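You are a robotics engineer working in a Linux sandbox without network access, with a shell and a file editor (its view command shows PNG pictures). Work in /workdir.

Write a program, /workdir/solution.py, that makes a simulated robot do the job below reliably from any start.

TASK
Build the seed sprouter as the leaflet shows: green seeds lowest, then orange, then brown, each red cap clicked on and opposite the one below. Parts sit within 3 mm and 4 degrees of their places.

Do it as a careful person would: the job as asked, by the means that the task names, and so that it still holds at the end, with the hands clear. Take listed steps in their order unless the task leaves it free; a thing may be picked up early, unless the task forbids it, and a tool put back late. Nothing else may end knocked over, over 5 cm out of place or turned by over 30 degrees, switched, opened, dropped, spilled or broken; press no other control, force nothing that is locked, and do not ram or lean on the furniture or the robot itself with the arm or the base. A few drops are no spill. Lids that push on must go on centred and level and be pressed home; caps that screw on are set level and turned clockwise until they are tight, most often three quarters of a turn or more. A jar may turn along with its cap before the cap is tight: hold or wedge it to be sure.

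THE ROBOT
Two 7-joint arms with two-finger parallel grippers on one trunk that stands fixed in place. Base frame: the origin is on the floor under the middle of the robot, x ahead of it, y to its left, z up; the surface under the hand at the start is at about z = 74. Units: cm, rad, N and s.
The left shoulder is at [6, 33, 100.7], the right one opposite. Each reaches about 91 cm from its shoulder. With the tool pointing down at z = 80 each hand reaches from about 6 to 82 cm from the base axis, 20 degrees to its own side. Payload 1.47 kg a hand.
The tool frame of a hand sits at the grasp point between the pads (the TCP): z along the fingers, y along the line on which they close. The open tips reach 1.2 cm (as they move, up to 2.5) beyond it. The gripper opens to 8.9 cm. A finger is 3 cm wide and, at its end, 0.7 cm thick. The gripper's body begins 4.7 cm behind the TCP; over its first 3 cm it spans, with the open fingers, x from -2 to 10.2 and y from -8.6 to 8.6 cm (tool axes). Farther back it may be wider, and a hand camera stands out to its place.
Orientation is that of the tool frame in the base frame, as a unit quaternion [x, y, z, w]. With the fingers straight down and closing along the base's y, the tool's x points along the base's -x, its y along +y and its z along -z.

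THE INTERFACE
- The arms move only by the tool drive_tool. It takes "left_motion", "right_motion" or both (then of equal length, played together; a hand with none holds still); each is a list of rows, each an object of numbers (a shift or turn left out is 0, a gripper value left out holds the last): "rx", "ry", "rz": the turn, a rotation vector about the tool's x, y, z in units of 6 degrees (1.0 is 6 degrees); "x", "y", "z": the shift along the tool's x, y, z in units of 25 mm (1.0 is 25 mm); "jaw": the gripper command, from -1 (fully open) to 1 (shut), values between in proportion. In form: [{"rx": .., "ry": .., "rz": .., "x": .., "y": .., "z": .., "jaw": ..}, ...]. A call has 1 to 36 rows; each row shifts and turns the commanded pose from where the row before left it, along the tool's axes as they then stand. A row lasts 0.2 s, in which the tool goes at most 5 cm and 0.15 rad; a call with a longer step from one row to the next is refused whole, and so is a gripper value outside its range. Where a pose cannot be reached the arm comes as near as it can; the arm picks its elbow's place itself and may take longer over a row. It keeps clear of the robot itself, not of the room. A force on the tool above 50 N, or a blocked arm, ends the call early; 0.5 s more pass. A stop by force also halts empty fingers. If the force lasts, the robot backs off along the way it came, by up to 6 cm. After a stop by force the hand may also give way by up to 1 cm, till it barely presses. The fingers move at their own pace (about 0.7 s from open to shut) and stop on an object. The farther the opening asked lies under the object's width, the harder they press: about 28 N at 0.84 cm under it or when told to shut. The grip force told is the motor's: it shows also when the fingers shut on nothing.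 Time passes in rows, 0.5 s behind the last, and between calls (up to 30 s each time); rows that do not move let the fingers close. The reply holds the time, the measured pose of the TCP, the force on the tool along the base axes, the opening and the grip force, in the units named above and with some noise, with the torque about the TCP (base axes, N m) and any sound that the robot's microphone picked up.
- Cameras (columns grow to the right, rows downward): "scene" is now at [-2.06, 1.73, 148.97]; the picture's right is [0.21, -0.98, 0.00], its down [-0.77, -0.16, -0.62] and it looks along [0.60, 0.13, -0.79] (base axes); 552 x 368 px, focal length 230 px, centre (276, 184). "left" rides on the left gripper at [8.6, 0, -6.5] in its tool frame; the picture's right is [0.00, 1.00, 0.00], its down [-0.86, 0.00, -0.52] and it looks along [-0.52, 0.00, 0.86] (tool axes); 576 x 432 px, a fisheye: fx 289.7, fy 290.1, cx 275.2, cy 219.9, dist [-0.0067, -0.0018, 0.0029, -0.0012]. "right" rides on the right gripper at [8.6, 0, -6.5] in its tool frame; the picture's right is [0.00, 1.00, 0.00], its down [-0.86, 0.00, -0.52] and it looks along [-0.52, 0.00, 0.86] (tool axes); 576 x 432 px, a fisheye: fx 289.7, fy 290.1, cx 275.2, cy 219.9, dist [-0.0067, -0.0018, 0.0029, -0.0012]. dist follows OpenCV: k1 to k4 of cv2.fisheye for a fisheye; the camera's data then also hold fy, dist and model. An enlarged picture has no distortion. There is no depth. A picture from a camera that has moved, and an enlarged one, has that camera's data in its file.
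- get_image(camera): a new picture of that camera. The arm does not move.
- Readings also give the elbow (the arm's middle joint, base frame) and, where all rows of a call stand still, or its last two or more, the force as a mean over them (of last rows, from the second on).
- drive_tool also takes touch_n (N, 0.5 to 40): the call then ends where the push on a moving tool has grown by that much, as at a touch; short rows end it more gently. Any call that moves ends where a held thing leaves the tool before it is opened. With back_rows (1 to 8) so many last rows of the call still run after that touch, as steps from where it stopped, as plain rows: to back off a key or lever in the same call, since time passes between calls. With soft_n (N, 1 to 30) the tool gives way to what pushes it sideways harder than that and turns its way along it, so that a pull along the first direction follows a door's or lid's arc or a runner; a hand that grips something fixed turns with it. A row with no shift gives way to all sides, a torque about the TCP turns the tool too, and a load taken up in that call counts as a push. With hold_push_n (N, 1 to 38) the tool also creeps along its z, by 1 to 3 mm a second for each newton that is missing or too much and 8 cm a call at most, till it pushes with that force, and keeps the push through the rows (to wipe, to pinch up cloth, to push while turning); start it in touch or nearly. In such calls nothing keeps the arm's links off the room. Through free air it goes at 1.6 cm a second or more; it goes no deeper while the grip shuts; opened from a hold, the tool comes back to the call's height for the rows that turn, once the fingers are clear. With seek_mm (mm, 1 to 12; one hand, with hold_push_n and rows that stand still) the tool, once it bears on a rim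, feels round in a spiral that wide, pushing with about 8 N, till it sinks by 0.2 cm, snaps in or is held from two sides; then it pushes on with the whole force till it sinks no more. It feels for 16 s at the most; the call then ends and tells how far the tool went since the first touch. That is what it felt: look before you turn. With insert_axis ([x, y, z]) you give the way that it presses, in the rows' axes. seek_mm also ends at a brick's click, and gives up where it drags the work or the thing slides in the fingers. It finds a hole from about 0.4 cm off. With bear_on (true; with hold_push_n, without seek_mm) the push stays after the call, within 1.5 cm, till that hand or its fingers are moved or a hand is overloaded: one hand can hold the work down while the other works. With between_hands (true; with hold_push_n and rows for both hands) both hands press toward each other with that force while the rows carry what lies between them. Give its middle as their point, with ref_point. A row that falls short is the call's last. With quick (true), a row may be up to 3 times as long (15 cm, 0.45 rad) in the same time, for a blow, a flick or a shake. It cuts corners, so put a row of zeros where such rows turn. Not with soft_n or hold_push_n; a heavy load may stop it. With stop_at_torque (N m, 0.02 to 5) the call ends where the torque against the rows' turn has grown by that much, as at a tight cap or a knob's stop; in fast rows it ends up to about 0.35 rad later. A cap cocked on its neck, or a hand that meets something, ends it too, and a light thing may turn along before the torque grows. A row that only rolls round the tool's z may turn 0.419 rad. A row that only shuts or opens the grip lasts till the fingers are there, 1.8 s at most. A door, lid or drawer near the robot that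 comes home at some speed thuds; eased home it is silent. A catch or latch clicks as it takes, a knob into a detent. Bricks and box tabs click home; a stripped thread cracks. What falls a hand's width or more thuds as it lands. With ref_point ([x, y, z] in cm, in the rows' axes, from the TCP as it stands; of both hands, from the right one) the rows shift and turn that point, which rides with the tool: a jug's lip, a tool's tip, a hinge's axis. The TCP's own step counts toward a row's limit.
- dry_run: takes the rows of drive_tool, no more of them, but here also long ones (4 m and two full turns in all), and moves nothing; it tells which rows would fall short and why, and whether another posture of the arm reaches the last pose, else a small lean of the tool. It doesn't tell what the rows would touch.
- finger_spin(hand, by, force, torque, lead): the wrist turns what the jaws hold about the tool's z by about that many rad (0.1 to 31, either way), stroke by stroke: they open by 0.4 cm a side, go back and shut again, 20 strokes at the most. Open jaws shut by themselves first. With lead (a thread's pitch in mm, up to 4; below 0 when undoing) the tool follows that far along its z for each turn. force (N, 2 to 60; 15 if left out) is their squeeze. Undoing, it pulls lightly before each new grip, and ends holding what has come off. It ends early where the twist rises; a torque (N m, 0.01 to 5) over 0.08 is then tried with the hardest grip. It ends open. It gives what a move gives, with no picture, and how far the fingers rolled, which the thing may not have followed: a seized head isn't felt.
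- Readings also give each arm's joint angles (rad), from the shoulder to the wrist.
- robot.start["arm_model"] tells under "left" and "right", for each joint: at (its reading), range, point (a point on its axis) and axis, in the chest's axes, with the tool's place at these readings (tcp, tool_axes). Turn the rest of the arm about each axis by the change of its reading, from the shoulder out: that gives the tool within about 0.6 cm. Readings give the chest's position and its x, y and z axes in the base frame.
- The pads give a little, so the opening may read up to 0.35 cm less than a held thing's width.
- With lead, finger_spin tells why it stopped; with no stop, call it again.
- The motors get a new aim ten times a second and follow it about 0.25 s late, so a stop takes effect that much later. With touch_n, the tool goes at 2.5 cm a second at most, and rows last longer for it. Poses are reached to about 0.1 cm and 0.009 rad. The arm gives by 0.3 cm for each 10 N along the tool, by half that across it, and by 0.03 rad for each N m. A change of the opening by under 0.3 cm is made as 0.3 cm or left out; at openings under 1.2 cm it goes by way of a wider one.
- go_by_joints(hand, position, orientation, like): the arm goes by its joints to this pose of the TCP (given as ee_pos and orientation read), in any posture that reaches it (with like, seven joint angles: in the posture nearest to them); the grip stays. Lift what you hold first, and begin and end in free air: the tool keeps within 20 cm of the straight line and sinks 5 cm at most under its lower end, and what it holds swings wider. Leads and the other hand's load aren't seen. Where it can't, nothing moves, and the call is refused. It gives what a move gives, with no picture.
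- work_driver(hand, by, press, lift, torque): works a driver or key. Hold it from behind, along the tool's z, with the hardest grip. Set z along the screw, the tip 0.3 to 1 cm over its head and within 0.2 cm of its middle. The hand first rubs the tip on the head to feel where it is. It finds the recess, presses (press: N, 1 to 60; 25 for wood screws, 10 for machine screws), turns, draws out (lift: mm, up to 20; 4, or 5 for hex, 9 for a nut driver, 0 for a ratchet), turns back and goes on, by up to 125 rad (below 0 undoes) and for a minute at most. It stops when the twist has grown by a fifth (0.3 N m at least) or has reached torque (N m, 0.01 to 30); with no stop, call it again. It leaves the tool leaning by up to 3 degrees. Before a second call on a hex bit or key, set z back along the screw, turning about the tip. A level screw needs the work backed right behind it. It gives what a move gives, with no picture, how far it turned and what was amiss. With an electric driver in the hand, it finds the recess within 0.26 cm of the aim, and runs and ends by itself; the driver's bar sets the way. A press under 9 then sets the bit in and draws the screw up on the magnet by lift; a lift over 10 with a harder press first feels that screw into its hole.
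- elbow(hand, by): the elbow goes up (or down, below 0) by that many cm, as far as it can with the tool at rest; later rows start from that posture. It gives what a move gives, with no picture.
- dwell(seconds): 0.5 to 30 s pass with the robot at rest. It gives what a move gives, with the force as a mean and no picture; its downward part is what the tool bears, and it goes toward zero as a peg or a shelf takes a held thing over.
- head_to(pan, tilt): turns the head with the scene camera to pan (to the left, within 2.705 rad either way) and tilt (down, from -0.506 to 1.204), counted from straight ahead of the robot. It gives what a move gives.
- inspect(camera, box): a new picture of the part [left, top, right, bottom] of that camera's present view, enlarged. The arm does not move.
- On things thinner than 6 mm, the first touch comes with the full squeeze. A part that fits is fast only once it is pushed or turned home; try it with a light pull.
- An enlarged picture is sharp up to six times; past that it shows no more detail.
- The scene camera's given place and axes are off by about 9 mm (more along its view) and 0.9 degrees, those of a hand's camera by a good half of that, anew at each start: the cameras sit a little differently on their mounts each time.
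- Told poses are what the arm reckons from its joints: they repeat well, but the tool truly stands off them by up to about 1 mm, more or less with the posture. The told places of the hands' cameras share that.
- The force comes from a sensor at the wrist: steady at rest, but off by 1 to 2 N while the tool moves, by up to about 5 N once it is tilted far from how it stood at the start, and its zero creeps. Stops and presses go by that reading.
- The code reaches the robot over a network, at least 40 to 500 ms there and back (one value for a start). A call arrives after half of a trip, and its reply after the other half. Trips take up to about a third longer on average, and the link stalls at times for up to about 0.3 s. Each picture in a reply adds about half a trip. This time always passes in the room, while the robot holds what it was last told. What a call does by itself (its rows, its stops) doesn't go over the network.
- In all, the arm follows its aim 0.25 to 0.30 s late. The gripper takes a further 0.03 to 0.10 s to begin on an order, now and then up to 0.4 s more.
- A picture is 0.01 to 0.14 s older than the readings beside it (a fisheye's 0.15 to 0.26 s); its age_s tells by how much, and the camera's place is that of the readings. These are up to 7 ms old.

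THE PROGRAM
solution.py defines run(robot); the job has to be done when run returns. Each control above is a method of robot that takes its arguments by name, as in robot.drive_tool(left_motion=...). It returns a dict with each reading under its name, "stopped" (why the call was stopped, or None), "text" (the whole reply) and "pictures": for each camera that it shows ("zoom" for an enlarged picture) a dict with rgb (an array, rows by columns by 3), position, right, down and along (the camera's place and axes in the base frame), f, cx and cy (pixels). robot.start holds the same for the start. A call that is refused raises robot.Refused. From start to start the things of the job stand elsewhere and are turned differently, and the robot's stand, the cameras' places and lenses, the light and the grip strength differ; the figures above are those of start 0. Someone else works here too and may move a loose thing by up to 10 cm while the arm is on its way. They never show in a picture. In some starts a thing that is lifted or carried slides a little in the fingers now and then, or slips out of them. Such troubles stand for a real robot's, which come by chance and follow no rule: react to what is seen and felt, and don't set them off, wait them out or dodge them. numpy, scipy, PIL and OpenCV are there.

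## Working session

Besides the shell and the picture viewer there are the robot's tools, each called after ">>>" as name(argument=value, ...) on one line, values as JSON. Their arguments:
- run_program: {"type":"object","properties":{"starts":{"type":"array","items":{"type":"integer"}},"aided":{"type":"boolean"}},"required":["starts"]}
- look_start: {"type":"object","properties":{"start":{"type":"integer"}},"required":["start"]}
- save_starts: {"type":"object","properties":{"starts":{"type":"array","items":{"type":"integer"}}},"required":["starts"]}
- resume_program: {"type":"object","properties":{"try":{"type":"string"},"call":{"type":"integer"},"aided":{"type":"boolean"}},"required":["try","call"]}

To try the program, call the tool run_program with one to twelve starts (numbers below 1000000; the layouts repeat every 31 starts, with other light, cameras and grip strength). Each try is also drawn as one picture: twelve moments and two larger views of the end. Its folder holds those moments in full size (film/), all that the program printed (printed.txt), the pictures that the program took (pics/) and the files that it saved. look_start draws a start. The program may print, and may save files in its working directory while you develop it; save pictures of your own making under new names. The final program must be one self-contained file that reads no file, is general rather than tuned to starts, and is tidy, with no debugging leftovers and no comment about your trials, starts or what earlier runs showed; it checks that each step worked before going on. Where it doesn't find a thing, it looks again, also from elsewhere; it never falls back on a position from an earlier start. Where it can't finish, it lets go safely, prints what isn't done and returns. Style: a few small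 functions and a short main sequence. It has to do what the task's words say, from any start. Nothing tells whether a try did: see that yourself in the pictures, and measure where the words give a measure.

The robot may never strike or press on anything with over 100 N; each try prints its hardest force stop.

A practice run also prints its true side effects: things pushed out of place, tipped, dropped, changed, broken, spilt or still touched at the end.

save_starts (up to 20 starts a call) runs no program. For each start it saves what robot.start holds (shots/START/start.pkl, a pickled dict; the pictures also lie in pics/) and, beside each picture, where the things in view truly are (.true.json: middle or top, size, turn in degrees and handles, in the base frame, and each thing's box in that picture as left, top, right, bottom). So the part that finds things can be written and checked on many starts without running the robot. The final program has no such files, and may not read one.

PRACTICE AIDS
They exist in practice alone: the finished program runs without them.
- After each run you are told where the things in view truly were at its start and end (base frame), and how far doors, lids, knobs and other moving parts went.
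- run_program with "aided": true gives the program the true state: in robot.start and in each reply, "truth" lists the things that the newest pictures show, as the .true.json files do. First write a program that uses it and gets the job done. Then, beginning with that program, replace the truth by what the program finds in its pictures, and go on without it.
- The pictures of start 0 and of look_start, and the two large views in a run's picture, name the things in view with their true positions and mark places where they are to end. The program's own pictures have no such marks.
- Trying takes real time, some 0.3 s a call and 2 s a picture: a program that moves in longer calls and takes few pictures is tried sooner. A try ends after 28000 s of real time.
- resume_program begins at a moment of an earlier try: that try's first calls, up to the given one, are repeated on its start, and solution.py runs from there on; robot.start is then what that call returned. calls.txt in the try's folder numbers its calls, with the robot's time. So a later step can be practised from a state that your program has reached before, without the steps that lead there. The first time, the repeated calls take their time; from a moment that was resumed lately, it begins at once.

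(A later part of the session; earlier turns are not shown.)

```bash
cd /workdir; ls; cat mk.sh; wc -l final.py solution.py src/*.py dev.py; sed -n 1,60p runs/022_start97/log.txt | cut -c1-220
```

```text
a.png
b.png
bad
base.py
c.png
cm.py
dev.py
ds.py
dump.py
e1.pkl
e1.py
e10.py
e11.py
e11.txt
e12.py
e2.py
e3.pkl
e3.py
e4.py
e5.py
e6.py
e7.py
e8.py
e9.pkl
e9.py
e9b.py
eh.py
ev.py
ev.sh
exp.py
fe.sh
final.py
final_old.py
final_v1.py
fix0.npy
g1.py
g2.py
g3.py
g4.py
g5.py
g6.py
g7.py
gi.pkl
gi.py
h1.py
h2.py
h3.py
h4.py
h5.py
h6.py
h7.py
kb.py
keep_solution.py
lay.py
lay.txt
ld.py
m0.png
m1.png
mk.sh
mont.py
pics
runs
sf.py
shots
sm.sh
solution.py
src
start0
t1.py
t2.py
t3.py
t4.py
t5.py
t6.py
t7.py
vis0.py
vz.py
#!/bin/sh
cd /workdir; cat src/a_vision.py src/c_arm.py src/d_cell.py > final.py
if [ "$1" = final ]; then cp final.py solution.py; else cat final.py dev.py > solution.py; fi
python3 -c "import ast;ast.parse(open('solution.py').read())"; wc -l final.py
  1133 final.py
  1270 solution.py
   477 src/a_vision.py
   159 src/c_arm.py
   497 src/d_cell.py
   137 dev.py
  3673 total
   5 ~ joints [0.192, -0.719, -0.44, 2.379, -0.286, 1.438, -1.154]
   8  < scan (57, -12) right = (right, view) c44,-24 c56,-20 c48,-16 gb68,-18 gg49,-5 go69,-5
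  26  !! MISHAP calibrate the views of the right camera do not agree
  29  < scan (56, 16) right = (right, view) t51,29 gg48,-4 l67,29 b64,12 c44,-24 c56,-20 c48,-16 gb68,-18 go69,-5
  47  !! MISHAP calibrate the views of the right camera do not agree
  50  < scan (56, 46) right = (right, view) t52,28 t52,44 l68,29 gg48,-4 b64,12 c44,-24 c56,-20 c48,-16 gb68,-18 go69,-5
  68  !! MISHAP calibrate the views of the right camera do not agree
  71  < scan (40, -22) right = (right, view) c44,-25 c57,-20 c48,-16 gg49,-5 t52,28 t52,44 l68,29 b64,12 gb68,-18 go69,-5
  89  !! MISHAP calibrate the views of the right camera do not agree
  92  < scan (38, 8) right = (right, view) c47,-15 gg48,-4 c44,-25 c57,-20 t52,28 t52,44 l68,29 b64,12 gb68,-18 go69,-5
 110 < calibrate right (38, 8) = True [-0.57 -0.4  -0.5   0.22 -0.02  0.19]
 114  < scan (56, 46) left = (left, view) t52,45 t70,47 l68,30 c47,-15 gg48,-4 c44,-25 c57,-20 b64,12 gb68,-18 go69,-5
 132 < calibrate left (56, 46) = True [ 0.32  0.09  0.88 -0.13  0.23 -0.38]
 135 < scan (52.08, -0.62) = (left, view) c44,-23 c48,-15 go69,-4 gg49,-4 b64,12 t52,45 t70,47 l68,30 c57,-20 gb68,-18
 138  < scan [64.41 12.29 76.26] = (left, view) t52,29 gg49,-4 go69,-4 l68,30 b64,12 c44,-23 c48,-15 t52,45 t70,47 c57,-20 gb68,-18
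 138 < study = bowl(64.36 12.26 76.15 | 84.4 0.0 -0.1) err[ 0.06 -0.14 -0.05] 0.4 tt0
 138 > install tier None
 141   < scan [52.28 29.41 76.96] = (left, view) t52,29 l68,30 gg49,-4 go69,-4 c44,-23 c48,-15 t52,45 t70,47 c57,-20 gb68,-18
 141  < study = tier(52.44 29.30 77.09 | -88.5 -0.2 0.0) err[ 0.14 -0.1  -0.01] 0.5 tt0
 142  < plan = left grip[ -5.9   0.    5.  -90.    0.    0. ] goal[ 64.4  12.3  77.8 -95.6   0.    0. ]
 145   fit KNOWN tier(52.36 29.27 77.08 | -88.5 -0.2 0.2) err[ 0.06 -0.13 -0.02] 0.5 tt0 share 0.77 step [-0.08 -0.02 -0.01  0.01 -0.13  0.04]
 147   < feel [  52.2   35.2   79.8 -178.5    0.2    0.2] = 0.04 off [0.04 0.03] F [0.3 0.4 0.3]
 152   fit HELD tier(52.24 7.45 89.06 | -95.6 0.3 -0.1) err[ 0.04 -0.15  0.06] 0.4 tt0 share 0.85 step [-0.03  0.08  0.14 -0.39 -0.21 -0.09]
 152   fit HELD tier(52.11 7.51 88.41 | -95.6 0.4 -0.7) err[-0.09 -0.09 -0.59] 0.4 tt0 share 0.48 step [ 0.09  0.05 -0.   -0.3  -0.81 -0.21]
 152   fit HELD tier(52.01 7.55 87.95 | -95.5 0.3 -1.1) err[-0.19 -0.05 -1.05] 0.5 tt0 share 0.45 step [ 0.17  0.02  0.03 -0.25 -1.17 -0.13]
 152   fit HELD tier(51.92 7.58 87.48 | -95.4 0.3 -1.6) err[-0.28 -0.02 -1.52] 0.6 tt0 share 0.49 step [ 0.24 -0.01  0.06 -0.13 -1.69 -0.11]
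 152   fit KNOWN bowl(64.39 12.24 76.17 | 84.4 -0.0 -0.0) err[ 0.09 -0.16 -0.03] 0.4 tt0 share 0.97 step [ 0.03 -0.02  0.02 -0.04 -0.02  0.01]
 156   hook None off [ 0.01  0.07 -0.04] F [ 0.6 -0.6 -0.4]
 157   < feel [ 65.   18.2  81.9 174.5   0.4   0.3] 0.14 = 0.95 off [0.03 0.08] F [0.8 0.  0. ]
 162  < inspect = tier(64.47 12.35 80.15 | -95.3 -0.1 0.4) err[ 0.07 -0.15 -0.05] -0.3 tt0
 162 > install cap None
 166   < scan [ 47.72 -15.24  75.6 ] = (right, view) c44,-24 c56,-19 c48,-15 gb68,-17 gg49,-4 l68,30 go69,-4 t52,45 t70,47
 167  < study = cap(47.47 -15.06 75.87 | 169.3 89.4 0.0) err[-0.13 -0.16  0.17] 0.3 tt90
 167  < plan = None
 170   < scan (44, 4) = (right, view) gg49,-4 c44,-24 c56,-19 c48,-15 gb68,-17 l68,30 go69,-4 t52,45 t70,47
 171   < plan = right grip[  -1.9   -0.     2.1 -180.    74.4    0. ] goal[ 35.7   8.8  74.6 120.   13.4  -0. ]
 174    fit KNOWN cap(47.33 -14.94 75.86 | 169.5 89.4 0.0) err[-0.27 -0.04  0.16] 0.5 tt90 share 1.00 step [-0.14  0.12 -0.    0.15 -0.03 -0.  ]
 176    < feel [ 46.5 -14.8  77.8 -10.5 -15.    0. ] = 0.07 off [ 0.05 -0.02] F [-0.6  0.2 -0.3]
 183    < feel [ 36.4   7.6  75.5 -60.   61.   -0. ] 0.12 2.50 = 1.34 off [0.01 0.08] F [-0.8  0.7  0.2]
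 185  < restage = True
 189  < inspect = None
 192   < scan [35.61  9.1  75.62] = (left, view) c36,9 gg49,-4 c44,-24 c56,-19 gb68,-17 l68,30 go69,-4 t52,45 t70,47
 193  < study = cap(36.17 8.67 75.58 | 136.2 0.2 0.0) err[ 0.07 -0.03  0.38] 21.2 tt0
 194  < plan = left grip[ 0.  -0.   3.2 60.   0.   0. ] goal[64.2  9.  78.6 24.7  0.   0. ]
 197   fit KNOWN cap(36.13 8.61 75.23 | 124.2 0.2 0.0) err[ 0.03 -0.09  0.03] 9.2 tt0 share 0.99 step [-0.04 -0.05 -0.35  0.35  0.05 -0.01]
 199   < feel [36.1  8.6 77.2 60.   0.1 -0.2] = -0.01 off [0.03 0.01] F [0.1 0.4 0.2]
 205   fit HELD cap(65.61 23.76 93.67 | 84.0 1.3 0.0) err[ 0.01 -0.14  0.07] 33.0 tt0 share 0.60 step [-0.02 -0.11 -0.02  0.03  1.37  0.06]
 205   fit KNOWN tier(64.47 12.32 80.14 | -95.3 -0.0 0.0) err[ 0.07 -0.18 -0.06] -0.3 tt0 share 1.00 step [-0.01 -0.03  0.01  0.01 -0.   -0.01]
 209   < feel [64.1  8.9 81.1 84.6 -1.3 -0.1] 0.14 = 0.92 off [0.02 0.02] F [0.2 0.4 0.7]
 215  < inspect = cap(64.20 8.84 79.76 | 88.1 4.4 0.0) err[ 0.1  -0.26 -0.24] 37.1 tt0
 215  > click_cap
 220   < feel [64.2  8.9 83.2 84.8  0.   0. ] 0.14 = 0.43 off [ 0.04 -0.05] F [-0.3  0.4  0.7]
 221   ~ press [-0.34, 0.04, 2.83] [64.27, 8.92, 83.58]
 222   ~ press [-1.31, 1.68, 6.49] [64.29, 8.89, 83.57]
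 223   ~ press [-2.28, 1.3, 9.25] [64.29, 8.9, 83.56]
 224   ~ press [-2.52, 1.83, 12.85] [64.29, 8.89, 83.55]
 225   ~ press [-3.09, 1.3, 15.36] [64.3, 8.9, 83.55]
 226   ~ press [-2.89, 0.97, 18.29] [64.31, 8.88, 83.54]
 227   ~ press [-2.72, 1.49, 20.76] [64.31, 8.88, 83.53]
 228   ~ drive_tool None heard: snap
```

```bash
cd /workdir; cat src/a_vision.py
```

```text
"""Builds the seed sprouter on its drip bowl: three times tier, cap and grid, then the lid.

The left hand does all the fitting. What it cannot fit as it lies is first set down afresh by
either hand: far parts are brought nearer and lying caps are stood upright.

Lengths are in cm, angles in degrees. A part's frame sits in the middle of its underside, with x
toward its stem or hole. A hand's frame sits at the TCP, with z up the wrist and x away from the
camera. A box is a frame with a low and a high corner in it.
"""
from collections import namedtuple
from contextlib import suppress
from itertools import product

import cv2
import numpy as np
from numpy.linalg import inv, norm
from scipy.ndimage import binary_fill_holes, gaussian_filter1d, median_filter
from scipy.optimize import least_squares
from scipy.spatial.transform import Rotation

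Part = namedtuple('Part', 'kind frame seeds', defaults=[None])
# skirt and edge are the heights of the outline on the sides turned to and away from the camera.
Shape = namedtuple('Shape', 'colour size skirt edge height')
SHAPES = {'bowl': Shape('white', 12.0, 4.38, 4.38, 4.5),
          'tier': Shape('green', 12.05, 0.65, 4.42, 4.6),
          'grid': Shape('white', 11.12, 0.3, 0.3, 2.6),
          'lid': Shape('white', 12.0, 0.88, 0.88, 3.2),
          'cap': Shape('red', 1.8, 0.0, 2.3, 2.4)}
CAP_PROFILE = [(0.83, 0), (0.895, 0.06), (0.895, 2.11), (0.83, 2.2), (0.52, 2.35), (0.3, 2.39), (0, 2.4)]
TABLE, BOARD = 74.0, 74.8
FOOT = 0.6                  # depth to which a tier or the lid plugs into the rim below
FLOOR = 0.72                # height of a tier's floor
STEM, STEM_TOP = 3.4, 2.23  # the stem's distance from the middle, and its height
KNOB = -0.6                 # place of a grid's knob along its x
FIELD, SEEDS = 5.0, 0.45    # distance of a grid's outer seeds from its middle, and their height
TIP = 2.5                   # reach of nearly shut fingers beyond the TCP
CAMERA = np.array([-8.6, 0, 6.5])
CAMERA_AXES = np.array([[0, 1, 0], [0.855, 0, 0.518], [0.518, 0, -0.855]])
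HOVER = 6.5                 # height at which a hand comes to and leaves its work
SIGHT = 23                  # radius round the camera's foot in which things are told apart

# Doubt in a pose (x, y, z, yaw, tilt, roll) before it is fitted to a picture.
LOOSE = np.array([3, 3, 0.7, 8, 1.5, 1.5])
KNOWN = np.array([0.3, 0.3, 0.3, 3, 0.3, 0.3])
HELD = np.array([0.3, 0.1, 0.3, 4, 3, 1])


class Mishap(Exception):
    """Something did not go as planned."""


# ---------------------------------------------------------------- geometry

def frame(x=0, y=0, z=0, yaw=0, tilt=0, roll=0):
    out = np.eye(4)
    out[:3, :3] = Rotation.from_euler('ZYX', [yaw, tilt, roll], degrees=True).as_matrix()
    out[:3, 3] = x, y, z
    return out


def pose_of(matrix):
    return np.r_[matrix[:3, 3], Rotation.from_matrix(matrix[:3, :3]).as_euler('ZYX', degrees=True)]


def apply(matrix, points):
    return np.asarray(points, float) @ matrix[:3, :3].T + matrix[:3, 3]


def raised(matrix, by):
    return frame(z=by) @ matrix


def heading(vector):
    return np.degrees(np.arctan2(vector[1], vector[0]))


def lean(matrix):
    return np.degrees(np.arccos(np.clip(matrix[2, 2], -1, 1)))


def middle(part):
    return apply(part.frame, [0, 0, SHAPES[part.kind].height / 2])


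def is_upset(part):
    return part.kind == 'cap' and lean(part.frame) > 45


def is_lying(part):
    return is_upset(part) and lean(part.frame) < 135


def upright(part):
    return part._replace(frame=frame(*part.frame[:3, 3], heading(part.frame[:, 0])))


def nearest_turn(part, like):
    """The square part, with its frame turned by quarters to face as like does."""
    turns = [part.frame @ frame(yaw=90 * k) for k in range(4)]
    return part._replace(frame=max(turns, key=lambda turn: turn[:, 0] @ like.frame[:, 0]))


def apart(a, b):
    return norm(np.subtract(a[:2], b[:2]))


def ring(radius, z, count=24):
    angle = np.arange(count) * 2 * np.pi / count
    return np.c_[radius * np.cos(angle), radius * np.sin(angle), np.full(count, z)]


def sheet(xs, ys, z):
    x, y = np.meshgrid(xs, ys)
    return np.stack([x, y, np.full_like(x, z, float)], -1)


def block(matrix, half, low, high):
    return matrix, np.array([-half, -half, low]), np.array([half, half, high])


def boxes_of(part):
    """A part's body, and the knob of a grid or lid."""
    shape = SHAPES[part.kind]
    knob = block(part.frame, min(shape.size / 2, 1.35), 0, shape.height)
    return [block(part.frame, shape.size / 2, 0, shape.edge + 0.15), knob]


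def finger_boxes(hand, opening):
    boxes = [(hand, np.array([-2, -opening / 2 - 4.5, 4.6]), np.array([2, opening / 2 + 4.5, 12]))]
    for (thick, low, high), side in product([(0.9, -TIP, 0), (1.6, -0.5, 2.5), (4.5, 1.8, 4.7)], (1, -1)):
        near, far = sorted([side * opening / 2, side * (opening / 2 + thick)])
        boxes.append((hand, np.array([-1.5, near, low]), np.array([1.5, far, high])))
    return boxes


def points_in(boxes):
    spans = [[np.linspace(a, b, min(int((b - a) / 0.8) + 2, 9)) for a, b in zip(*box[1:])] for box in boxes]
    return np.vstack([apply(box[0], list(product(*span))) for box, span in zip(boxes, spans)])


def gap(points, boxes):
    """The least distance between points and boxes; below 0 where they overlap."""
    least = np.inf
    for matrix, low, high in boxes:
        local = apply(inv(matrix), points)
        beyond = np.maximum(low - local, local - high)
        least = min(least, np.min(norm(np.maximum(beyond, 0), axis=-1) + np.minimum(beyond.max(-1), 0)))
    return least


def hides(box, eye, points):
    start = apply(inv(box[0]), eye)
    ray = apply(inv(box[0]), points) - start + 1e-9
    a, b = (box[1] - 0.2 - start) / ray, (box[2] + 0.2 - start) / ray
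    return np.maximum(np.minimum(a, b).max(-1), 0) < np.minimum(np.maximum(a, b).min(-1), 1)


# ---------------------------------------------------------------- pictures

class View:
    """A hand camera's picture. mount: how the camera sits off its told place. blinds: boxes in the way."""

    def __init__(self, picture, mount, blinds=()):
        self.picture, self.mount, self.blinds = picture, mount, blinds
        self.axes = np.array([picture['right'], picture['down'], picture['along']], float)
        self.place = np.array(picture['position'], float)
        self.eye = self.place + mount[:3] @ self.axes
        rgb = picture['rgb'].astype(np.float32)
        r, g, b = np.moveaxis(rgb, -1, 0)
        white = (r + g + 2 * b) / 4
        self.layers = {'rgb': rgb, 'white': white, 'green': (2 * g - r - b) / 6,
                       'red': 100 * blur((r - g) / (r + g + 16), 1),
                       'ridge': cv2.morphologyEx(blur(white, 0.7), cv2.MORPH_TOPHAT, np.ones((7, 7)))}

    def project(self, points, mount=None):
        mount, pic = self.mount if mount is None else mount, self.picture
        turn = Rotation.from_rotvec(mount[3:], degrees=True).as_matrix()
        ray = ((points - self.place) @ self.axes.T - mount[:3]) @ turn
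        if pic.get('model') == 'fisheye':
            radius = np.hypot(ray[..., 0], ray[..., 1]) + 1e-9
            angle = np.arctan2(radius, ray[..., 2])
            scale = angle * np.polyval([*pic['dist'][::-1], 1], np.minimum(angle, 1.2) ** 2) / radius
        else:
            scale = 1 / np.maximum(ray[..., 2], 1e-3)
        return ray[..., :2] * scale[..., None] * [pic['f'], pic.get('fy', pic['f'])] + [pic['cx'], pic['cy']]

    def sees(self, points):
        pixel, ray = self.project(points), points - self.eye
        inside = np.all((pixel > 2) & (pixel < np.array(self.layers['red'].shape[::-1]) - 3), -1)
        inside &= ray @ self.axes[2] > 0.53 * norm(ray, axis=-1)
        for box in self.blinds:
            inside &= ~hides(box, self.eye, points)
        return inside

    def read(self, layer, pixels):
        return cv2.remap(self.layers[layer], pixels.astype(np.float32), None, cv2.INTER_LINEAR)

    def sample(self, layer, points):
        return self.read(layer, self.project(points))

    def pixel_size(self, point):
        return norm(point - self.eye) / self.picture['f']

    def ground(self, z, half=SIGHT + 7, cell=0.25):
        """A square sheet of points at height z round the camera's foot."""
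        axis = np.arange(-half, half + 0.01, cell)
        return sheet(self.eye[0] + axis, self.eye[1] + axis, z)


def blur(image, sigma):
    return cv2.GaussianBlur(image, (0, 0), sigma)


def disc(size):
    return cv2.getStructuringElement(cv2.MORPH_ELLIPSE, (size, size))


def curvatures(image, sigma):
    """The least and the greatest curvature at each pixel. In a round spot they are alike, on an edge one is 0."""
    (yy, yx), (_, xx) = map(np.gradient, np.gradient(blur(image, sigma)))
    spread = np.hypot((xx - yy) / 2, yx)
    return (xx + yy) / 2 - spread, (xx + yy) / 2 + spread


def soften(residual, softness):
    """Residuals whose squares grow only slowly beyond softness, so that stray ones do little harm."""
    return np.sign(residual) * softness * np.sqrt(np.log1p((residual / softness) ** 2))


def trace_side(view, part, quarter, reach):
    """The straight edge near one side of an outline: model points, pixels, normals, samples in view."""
    shape, turn = SHAPES[part.kind], frame(yaw=90 * quarter)
    side, along, half = part.frame @ turn, np.linspace(-0.45, 0.45, 36) * shape.size, shape.size / 2
    height = shape.skirt if apply(inv(side), view.eye)[0] > half else shape.edge
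    model = sheet([half], along, height)[:, 0]
    step = view.pixel_size(apply(side, model[18])) / 3
    count = int(reach / step) + 9
    strip = sheet(half + np.arange(-count, count + 1) * step, along, height)
    nearby = [view.sample(shape.colour, apply(side, strip + [0, d, 0])) for d in np.linspace(-0.4, 0.4, 7)]
    profile, unrest = np.sort(nearby, 0)[-2:].mean(0), np.ptp(nearby, 0)   # the brightest lie between the seeds
    seen = view.sees(apply(side, strip))
    fall = (np.roll(profile, 2, 1) - np.roll(profile, -2, 1)) * np.roll(seen, 4, 1) * np.roll(seen, -4, 1)
    fall *= np.roll(unrest, -4, 1) < 12 + 2 * abs(fall)                    # no seeds lie beyond the true edge
    ends, rows = np.arange(8, 2 * count - 7, 1 + count // 40), np.arange(len(along))[:, None]
    lines = np.rint(np.linspace(*np.meshgrid(ends, ends), len(along))).astype(int).reshape(len(along), -1)
    score = (fall / (abs(fall) + 10))[rows, lines].sum(0)
    line = lines[:, np.argmax(score * (1 - 0.3 * (abs(lines - count) / count).mean(0)))]
    peak = line - 4 + fall[rows, line[:, None] + np.arange(-4, 5)].argmax(1)
    before, top, after = fall[rows, peak[:, None] + [-2, 0, 2]].T
    shift = np.clip((before - after) / np.minimum(before - 2 * top + after, -1e-6), -1.5, 1.5)
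    found = model + np.outer((peak + shift - count) * step, [1, 0, 0])
    pixels = view.project(apply(side, found))
    tangent = view.project(apply(side, found + [0, 0.1, 0])) - pixels
    normals = tangent[:, ::-1] * [1, -1] / norm(tangent, axis=1, keepdims=True)
    good = (median_filter(fall[rows[:, 0], line], 9) > 2) & (top > 2) & (abs(peak - line) < 4)
    return apply(turn, model)[good], pixels[good], normals[good], seen[rows[:, 0], line]


def trace_cap(view, cap, reach):
    """As trace_side, for the whole outline of a cap in an enlarged picture."""
    model = np.vstack([ring(radius, z, 48) for radius, z in CAP_PROFILE])
    pixels = view.project(apply(cap.frame, model))
    hull = cv2.convexHull(pixels.astype(np.float32), returnPoints=False)[:, 0]
    hull = np.append(hull, hull[0])
    run = np.append(0, np.cumsum(norm(np.diff(pixels[hull], axis=0), axis=1)))
    model = np.transpose([np.interp(np.arange(72) * run[-1] / 72, run, axis) for axis in model[hull].T])
    pixels = view.project(apply(cap.frame, model))
    tangent = np.roll(pixels, -1, 0) - np.roll(pixels, 1, 0)
    normals = tangent[:, ::-1] * [1, -1] / norm(tangent, axis=1, keepdims=True)
    span = reach / view.pixel_size(middle(cap)) + 7
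    probes = pixels[:, None] + np.arange(-span, span, 0.5)[:, None] * normals[:, None]
    fall = -gaussian_filter1d(view.read('red', probes), 3, order=1)
    good = fall.max(1) > 0.8
    return model[good], probes[np.arange(72), fall.argmax(1)][good], normals[good] / 3, np.ones(72)


def trace(view, part, reach):
    if part.kind == 'cap':
        return trace_cap(view, part, reach)
    return [np.concatenate(column) for column in zip(*(trace_side(view, part, k, reach) for k in range(4)))]


def misfit(view, edges, matrix, mount=None):
    return ((view.project(apply(matrix, edges[0]), mount) - edges[1]) * edges[2]).sum(1)


def fit(view, part, doubt, about=None):
    """Fits a part's outline by shifts and turns along the axes of about. Gives it and the share of outline found."""
    about, step, fitted = frame(*middle(part)) if about is None else about, np.zeros(6), part

    def moved(step):
        return about @ frame(*step) @ inv(about) @ part.frame
    for reach, softness in ((0.8, 3.0), (0.4, 2.0), (0.15, 1.0), (0.02, 0.5)):
        edges = trace(view, fitted, reach)
        if len(edges[0]) < 25:
            return part, 0.0
        step = least_squares(lambda s: np.r_[soften(misfit(view, edges, moved(s)), softness), s / doubt],
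                             step, x_scale=doubt, max_nfev=15).x
        fitted = part._replace(frame=moved(step))
    return fitted, (abs(misfit(view, edges, fitted.frame)) < 0.8).sum() / max(edges[3].sum(), 45)


def slopes_of(view, layer, points):
    """Direction of the edges in a top view, as vectors of at most unit length."""
    slope = np.dstack(np.gradient(blur(view.sample(layer, points), 0.8))[::-1])
    return (slope * (view.sees(points) / (norm(slope, axis=-1) + 1.5))[..., None]).astype(np.float32)


def square_guesses(view, kind, base, half):
    """Places at height base where the view shows a square outline of this kind's size."""
    shape, ground = SHAPES[kind], view.ground(base, half)
    layer = 'ridge' if kind == 'bowl' else shape.colour
    slopes = [slopes_of(view, layer, ground + [0, 0, z]) for z in (shape.skirt, shape.edge)]
    size, cells = ground.shape[:2], shape.size / 0.25
    facing = np.arange(size[0]) > size[0] / 2
    best, best_yaw = np.full(size, -1, np.float32), np.zeros(size)
    for yaw in range(0, 90, 3):
        sides = []
        for quarter in range(4):
            warp = cv2.getRotationMatrix2D(((size[0] - 1) / 2,) * 2, yaw + 90 * quarter, 1)
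            low, high = (cv2.warpAffine(cv2.transform(slope, warp[:1, :2]), warp, size) for slope in slopes)
            band = cv2.dilate(cv2.blur(np.where(facing, low, high), (1, int(0.9 * cells) | 1)), np.ones((1, 3)))
            sides.append(cv2.warpAffine(np.roll(band, round(cells / 2), 1), cv2.invertAffineTransform(warp), size))
        score = 0.7 * np.mean(sides, 0) + 0.3 * np.min(sides, 0)
        best_yaw[score > best], best = yaw, np.maximum(score, best)
    peaks = np.argwhere((best > 0.3) & (best == cv2.dilate(best, np.ones((17, 17)))))
    peaks = sorted(map(tuple, peaks), key=lambda peak: -best[peak])[:7]
    return [Part(kind, frame(*ground[peak], best_yaw[peak])) for peak in peaks]


def greenness(rgb):
    return np.mean(rgb[..., 1] > 1.1 * rgb[..., ::2].max(-1))


def looks_like(view, part):
    """What an outline holds: (kind, colour of the seeds)."""
    edge, axis = SHAPES[part.kind].edge, np.arange(-5, 5.01, 0.125)
    points, radius = apply(part.frame, sheet(axis, axis, edge)), np.hypot(*np.meshgrid(axis, axis))
    seen, rgb = view.sees(points), view.sample('rgb', points)
    across = sheet([5.45, 5.86, 6.3], axis, edge)
    rims = np.array([view.sample('rgb', apply(part.frame @ frame(yaw=90 * k), across)) for k in range(4)])
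    if seen.mean() < 0.6:
        return None, None
    if greenness(rgb[seen]) > 0.8 or part.kind == 'tier' and greenness(rims[:, :, 1]) > 0.7:
        return 'tier', None
    grey = rgb.mean(-1) + 1
    if np.median(abs(grey / blur(grey, 3) - 1)[seen & (radius > 4.4)]) > 0.055:
        inside = rgb[seen & (radius > 4.6)]
        tones = np.array_split(inside[np.argsort(inside[:, 1])], 4)
        red_loss, green_loss, _ = 1 - tones[0].mean(0) / tones[-1].mean(0)
        return 'grid', ('green' if red_loss > green_loss else 'brown' if red_loss > 0.76 * green_loss else 'orange')
    spokes = view.sample('white', apply(part.frame, [ring(r, edge, 120) for r in (3.0, 3.4, 3.8)]))
    spokes = np.median(spokes.mean(0).reshape(12, 10), 0)
    if spokes[[9, 0, 1]].min() < 0.8 * spokes[3:8].mean():
        return 'lid', None
    ridged = [np.median(rim[:, 1] / rim[:, ::2].max(1)) > 1.05 for rim in rims @ [0.25, 0.25, 0.5] + 1]
    return ('bowl' if sum(ridged) >= 3 else None), None


def grid_within(eye, border, start):
    """The grid, near the frame start, whose field of seeds is seen from eye to end at the points of border."""
    def errors(step):
        source, *targets = apply(inv(start @ frame(*step)), [eye, *border])
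        rays = targets - source
        hits = source[:2] + rays[:, :2] * (SEEDS - source[2]) / rays[:, 2:]
        return np.r_[soften((abs(hits).max(1) - FIELD) / 0.2, 1), step / [9, 9, 3, 45, 15, 15]]
    tilts = [(0, 0), *ring(25, 0, 4)[:, :2]]
    fits = [least_squares(errors, [0, 0, 0, 0, *tilt], x_scale=LOOSE, max_nfev=30) for tilt in tilts]
    return Part('grid', start @ frame(*min(fits, key=lambda result: result.cost).x))


def propped_grids(view, base, half):
    """Yields fits of the grids that lie on or lean against something. Their fields of seeds show how they lie."""
    points = view.ground(base + SEEDS, half, 0.125)
    dimples = curvatures(np.log(view.sample('white', points) + 20), 1.2)[0]
    seeds = (view.sees(points) & (dimples > 0.012) & (dimples == cv2.dilate(dimples, disc(5)))).astype(np.uint8)
    fields = cv2.morphologyEx(cv2.morphologyEx(seeds, cv2.MORPH_CLOSE, disc(14)), cv2.MORPH_OPEN, disc(23))
    for contour in cv2.findContours(fields, cv2.RETR_EXTERNAL, cv2.CHAIN_APPROX_NONE)[0]:
        (column, row), _, yaw = cv2.minAreaRect(contour)
        centre, border = points[int(row), int(column)], points[tuple(contour[::4, 0, ::-1].T)]
        if cv2.contourArea(contour) / 64 > 60 and view.sees(centre + 1.15 * (border - centre)).mean() > 0.95:
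            guess = grid_within(view.eye, border, frame(*centre[:2], base, yaw))
            grid, share = fit(view, guess, LOOSE * [1, 1, 1, 1, 3, 3])
            if grid.frame[2, 3] > base + max(1 - lean(grid.frame) / 10, 0.5):
                yield grid, share


def outlines(view, kind, base, half):
    """The outlines of one kind's size at about the height base, the plainest first."""
    fitted = [fit(view, guess, LOOSE) for guess in square_guesses(view, kind, base, half)]
    fitted = [(part, share) for part, share in fitted if abs(part.frame[2, 3] - base) < 2]
    if kind == 'grid':
        fitted += propped_grids(view, base, half)
    return [part for part, share in sorted(fitted, key=lambda pair: -pair[1])
            if share > 0.6 and apart(middle(part), view.eye) < half - 7]


def find_squares(view, kind, base, half=SIGHT + 7):
    found = []
    for part in outlines(view, kind, base, half):
        seen, seeds = looks_like(view, part)
        if seen == kind and all(apart(middle(part), middle(other)) > 9 for other in found):
            found.append(part._replace(seeds=seeds))
    return found


def find_caps(view, base, half=SIGHT):
    """Rough places of cap-sized red patches at about the height base."""
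    points = view.ground(base + 1, half, 0.125)
    r, g, b = cv2.split(view.sample('rgb', points))
    mask = (r - g - 1.5 * np.maximum(g - b, 0) > 0.3 * r + 4) & view.sees(points)
    count, labels = cv2.connectedComponents(cv2.erode(binary_fill_holes(mask).astype(np.uint8), np.ones((5, 5))))
    patches = [points[labels == label] for label in range(1, count)]
    return [Part('cap', frame(*patch.mean(0)[:2], base)) for patch in patches if 0.6 < len(patch) / 64 < 9]


def bore_agrees(view, cap):
    """Whether the upper end of a cap that does not lie shows the dark bore just when it should."""
    upside_down = lean(cap.frame) > 90
    end = 0 if upside_down else 2.35
    bore, brim = view.sample('rgb', apply(cap.frame, [ring(0.25, end), ring(0.68, end)]))[..., 0].mean(1)
    return is_lying(cap) or (bore < 0.75 * brim) == upside_down


def cap_pose(view, guess):
    """Whether a cap stands, lies, or rests on the top or the slope of its dome. None if it is no cap."""
    ways = [(0, 0), (0, 180), *product(range(0, 360, 45), (90, 153))]
    tries = [guess._replace(frame=frame(*middle(guess), *way) @ frame(z=-1.2)) for way in ways]
    fits = [fit(view, cap, LOOSE * [1, 1, 1, 8, 1, 1]) for cap in tries]
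    cap, share = max(fits, key=lambda pair: pair[1] * bore_agrees(view, pair[0]))
    return cap if share > 0.6 else None


def kerbs_by(view, cap):
    """The edge of a board, which is bluer than the table, as a box, if the cap lies on the table beside one."""
    offsets = np.array([ring(radius, 0, 90) for radius in np.arange(0.8, 5, 0.1)])
    rgb = blur(view.sample('rgb', offsets + [*middle(cap)[:2], BOARD]), 1) + 1
    blueness, light = rgb[..., 2] / rgb[..., 0], rgb[..., 1] > np.percentile(rgb[..., 1], 75)
    board = offsets[blueness > 1.14 * np.median(blueness[light])]
    if middle(cap)[2] > BOARD + 0.45 or len(board) < 100:
        return []
    toward = frame(*middle(cap)[:2], TABLE, heading(board.mean(0)))
    return [(toward, np.array([np.percentile(board @ toward[:3, 0], 1) - 0.35, -4, -5]), np.array([6, 4, 0.7]))]


def faced(view, part):
    """The part with its x turned toward its stem or hole. None if the view does not show it plainly."""
    if part.kind not in ('tier', 'grid'):
        return part
    turns = [part.frame @ frame(yaw=90 * k) for k in range(4)]
    axis, height = np.linspace(-0.6, 0.6, 17), STEM_TOP if part.kind == 'tier' else SHAPES['grid'].edge
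    patches = [view.sample('rgb', apply(turn, sheet(STEM + axis, axis, height))).mean(-1) for turn in turns]
    spots = np.array([np.sqrt(np.prod(curvatures(patch, 1.5), 0).clip(0)).mean() for patch in patches]) + 0.01
    marks = spots if part.kind == 'tier' else 1 / spots
    return part._replace(frame=turns[marks.argmax()]) if marks.max() > 1.5 * np.sort(marks)[-2] else None


def bare_spots(view, radius):
    """Points with nothing but one even surface within radius, each with its brightness."""
    points = view.ground(TABLE, SIGHT, 0.5)
    tone = np.log(blur(view.sample('rgb', points), 0.8) + 10)
    even = (norm(np.gradient(tone, axis=(0, 1)), axis=0).max(-1) < 0.05) & view.sees(points)
    room = cv2.distanceTransform(np.pad(even, 1).astype(np.uint8), cv2.DIST_L2, 5)[1:-1, 1:-1] * 0.5
    return [(points[i, j], np.exp(tone[i, j].mean()) / 255)
            for i, j in np.argwhere(room > radius) if i % 5 == 0 and j % 5 == 0]


def solve_mount(sightings):
    """The camera's mount that makes several (view, part) of one square part agree. None if none does."""
    edges, first = [trace(view, part, 0.02) for view, part in sightings], sightings[0][1].frame

    def errors(x):
        return np.concatenate([misfit(view, found, first @ frame(*x[6:]), x[:6])
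                               for (view, _), found in zip(sightings, edges)])
    rough = least_squares(lambda x: np.r_[errors(x), x], np.zeros(12)).x
    fine = least_squares(lambda x: np.r_[soften(errors(x), 0.5), x], rough).x
    return fine[:6] if np.percentile(abs(errors(fine)), 80) < 0.8 else None
```

```bash
cd /workdir; cat src/c_arm.py
```

```text
# ---------------------------------------------------------------- arms

class Arm:
    FLIP = np.array([-1, 1, -1])                        # between the hand's axes and the tool's
    POSTURE = [0.4, -0.5, -0.4, 2.4, -0.2, 1.3, -1.3]   # joints with the elbow up, far from their limits

    def __init__(self, robot, side):
        self.robot, self.side, self.sign = robot, side, 1 if side == 'left' else -1
        model = robot.start['arm_model'][side]
        self.shoulder, self.limits = np.add(model['point'][0], robot.start['chest position']), np.array(model['range'])
        self.home = frame(33, self.sign * 45, 104, self.sign * 120)
        self.mount, self.snapped = np.zeros(6), False
        self.load = self.origin = None   # the part held, in the hand's frame, and the hand's pose when it took it
        self.gape = 6.0                  # the opening with which the fingers came to their load
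        self.read(robot.start)

    def read(self, reply):
        self.hand = frame(*reply[self.side + '_ee_pos'])
        self.hand[:3, :3] = Rotation.from_quat(reply[self.side + '_orientation']).as_matrix() * self.FLIP
        self.opening, self.joints = reply[self.side + '_opening'], np.array(reply[self.side + '_joint angles'])
        self.force = np.array(reply.get(self.side + '_mean force', reply[self.side + '_wrist_force']))
        self.snapped |= any('heard' in line and 'snap' in line for line in reply['text'].splitlines())
        return reply['stopped']

    def held(self):
        return self.load._replace(frame=self.hand @ self.load.frame)

    def body(self, opening):
        """Points of the fingers and load, and with a margin of the palm, camera and wrist, in the hand's frame."""
        knuckles = 6 + 0.42 * opening
        bulk = [(frame(), np.array([-3.3, -knuckles, 3.3]), np.array([3.3, knuckles, 9])),
                (frame(), np.array([-11.5, -2.5, 5]), np.array([0, 2.5, 12])), block(frame(), 6, 7.5, 19)]
        return points_in(finger_boxes(frame(), opening) + bulk + (boxes_of(self.load) if self.load else []))

    def twist(self, hand):
        """The hand's yaw from the line shoulder to hand, counted the way the wrist can turn."""
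        twist = self.sign * (heading(hand[:2, 0]) - heading(hand[:2, 3] - self.shoulder[:2]))
        mid = 180 + (np.degrees(self.joints[6]) if hand is self.hand else 3)
        return (twist - mid + 180) % 360 + mid - 180

    def strain(self, hand):
        """How awkward a pose is: under 1 is easy, infinite is out of reach."""
        x, y, z = apply(inv(hand), self.shoulder)
        span, twist = np.hypot(z - 24.7, np.hypot(x, y) - 7.6), self.twist(hand)
        if not (20 < span < 63.8 and 25 < twist < 345):
            return np.inf
        return ((span - 44) / 16) ** 4 + ((twist - 180) / 135) ** 4

    def path(self, goals, step, turn):
        hands = []
        for start, goal in zip([self.hand, *goals], goals):
            ends = [pose_of(start), pose_of(goal)]
            for pose, hand in zip(ends, (start, goal)):
                pose[3] = heading(hand[:2, 3] - self.shoulder[:2]) + self.sign * self.twist(hand)
            change = ends[1] - ends[0]
            count = int(max(norm(change[:3]) / step, norm(change[3:]) / turn)) + 1
            hands += [frame(*pose) for pose in np.linspace(*ends, count + 1)[1:]]
        return hands

    def rows(self, hands):
        rows = []
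        for here, there in zip([self.hand, *hands], hands):
            delta = inv(here) @ there
            spin = Rotation.from_matrix(delta[:3, :3]).as_rotvec(degrees=True)
            numbers = np.r_[delta[:3, 3] * self.FLIP / 2.5, spin * self.FLIP / 6]
            rows.append(dict(zip(('x', 'y', 'z', 'rx', 'ry', 'rz'), numbers.tolist())))
        return rows

    def drive(self, rows, **options):
        """Plays the rows. Gives the reason if they were stopped."""
        for first in range(0, len(rows), 36):
            try:
                stopped = self.read(self.robot.drive_tool(**{self.side + '_motion': rows[first:first + 36]}, **options))
            except self.robot.Refused as refusal:
                raise Mishap(f'a move of the {self.side} arm was refused') from refusal
            if stopped and self.load and 'left the tool' in stopped:
                lost, self.load = self.load, None
                raise Mishap(f'the {lost.kind} slipped out of the fingers')
            if stopped:
                return stopped

    def move(self, *goals):
        """Goes through the goals and comes to rest at the last."""
        for way in (goals, goals[-1:], goals[-1:]):
            stopped = self.drive(self.rows(self.path(way, 3.0, 6.5)) + [{}] * 2)
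            if stopped:
                raise Mishap(f'the {self.side} arm was stopped: {stopped}')
            if np.abs(self.hand - goals[-1]).max() < 0.3:
                return
        raise Mishap(f'the {self.side} arm fell short')

    def creep(self, goals, step, force):
        return self.drive(self.rows(self.path(goals, step, 1.0)), touch_n=force)

    def feel(self, goal, step=0.2, force=3.5):
        """Goes slowly down toward goal until it touches twice at the same height. Gives the height left to go."""
        for _ in range(4):
            height = self.hand[2, 3]
            if not self.creep([goal], step, force) or height - self.hand[2, 3] < 0.25:
                break
        return self.hand[2, 3] - goal[2, 3]

    def rise(self, by):
        self.drive(self.rows(self.path([raised(self.hand, 1), raised(self.hand, by)], 1.0, 2.0)) + [{}])

    def set_jaws(self, opening):
        self.drive([{'jaw': 1 - 2 * opening / 8.9}])

    def release(self):
        self.load = None
        self.set_jaws(self.gape)
        self.rise(HOVER)

    def can_follow(self, *goals):
        try:
            reply = self.robot.dry_run(**{self.side + '_motion': self.rows(self.path(goals, 25, 60))})
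        except self.robot.Refused:
            return False
        return not any('fall short' in key for key in reply)

    def is_cramped(self):
        """Whether the wrist has flipped over or a joint of the shoulder is near its end."""
        return self.joints[5] < 0 or np.abs(self.limits - self.joints[:, None])[:3].min() < 0.5

    def relax(self):
        """At home, brings the joints back to their easy posture."""
        if np.abs(self.joints - self.POSTURE).max() > 0.8:
            turn = Rotation.from_matrix(self.home[:3, :3] * self.FLIP).as_quat()
            with suppress(self.robot.Refused):
                self.read(self.robot.go_by_joints(hand=self.side, position=self.home[:3, 3].tolist(),
                                                  orientation=turn.tolist(), like=self.POSTURE))

    def view(self, blinds=()):
        blinds = [*blinds, *finger_boxes(self.hand, self.opening)]
        return View(self.robot.get_image(camera=self.side)['pictures'][self.side], self.mount, blinds)

    def view_of(self, part):
        """A picture to fit part to: an enlarged one for a cap."""
        if part.kind != 'cap':
            return self.view()
        lens = dict(self.robot.start['pictures'][self.side], position=apply(self.hand, CAMERA))
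        lens['right'], lens['down'], lens['along'] = CAMERA_AXES @ self.hand[:3, :3].T
        aim = View(lens, self.mount)
        half = max(3 / aim.pixel_size(middle(part)), 48)
        pixel = np.clip(aim.project(middle(part)), half, np.array(lens['rgb'].shape[1::-1]) - half)
        box = [int(edge) for edge in (*(pixel - half), *(pixel + half))]
        return View(self.robot.inspect(camera=self.side, box=box)['pictures']['zoom'], self.mount)

    def lookout(self, eye, tilt, twist):
        """A hand pose with about this twist that puts the camera at eye, or as near to it as the arm gets."""
        for back in range(0, 30, 4):
            place = eye + np.r_[(self.shoulder - eye)[:2] * back / apart(eye, self.shoulder), 0]
            hands = [frame(*place, yaw, tilt) @ frame(*-CAMERA) for yaw in range(0, 360, 15)]
            for hand in sorted(hands, key=lambda h: self.strain(h) + abs(self.twist(h) - twist) / 60)[:3]:
                if np.isfinite(self.strain(hand)) and self.can_follow(hand):
                    return hand
        raise Mishap(f'the {self.side} camera cannot be brought there')
```

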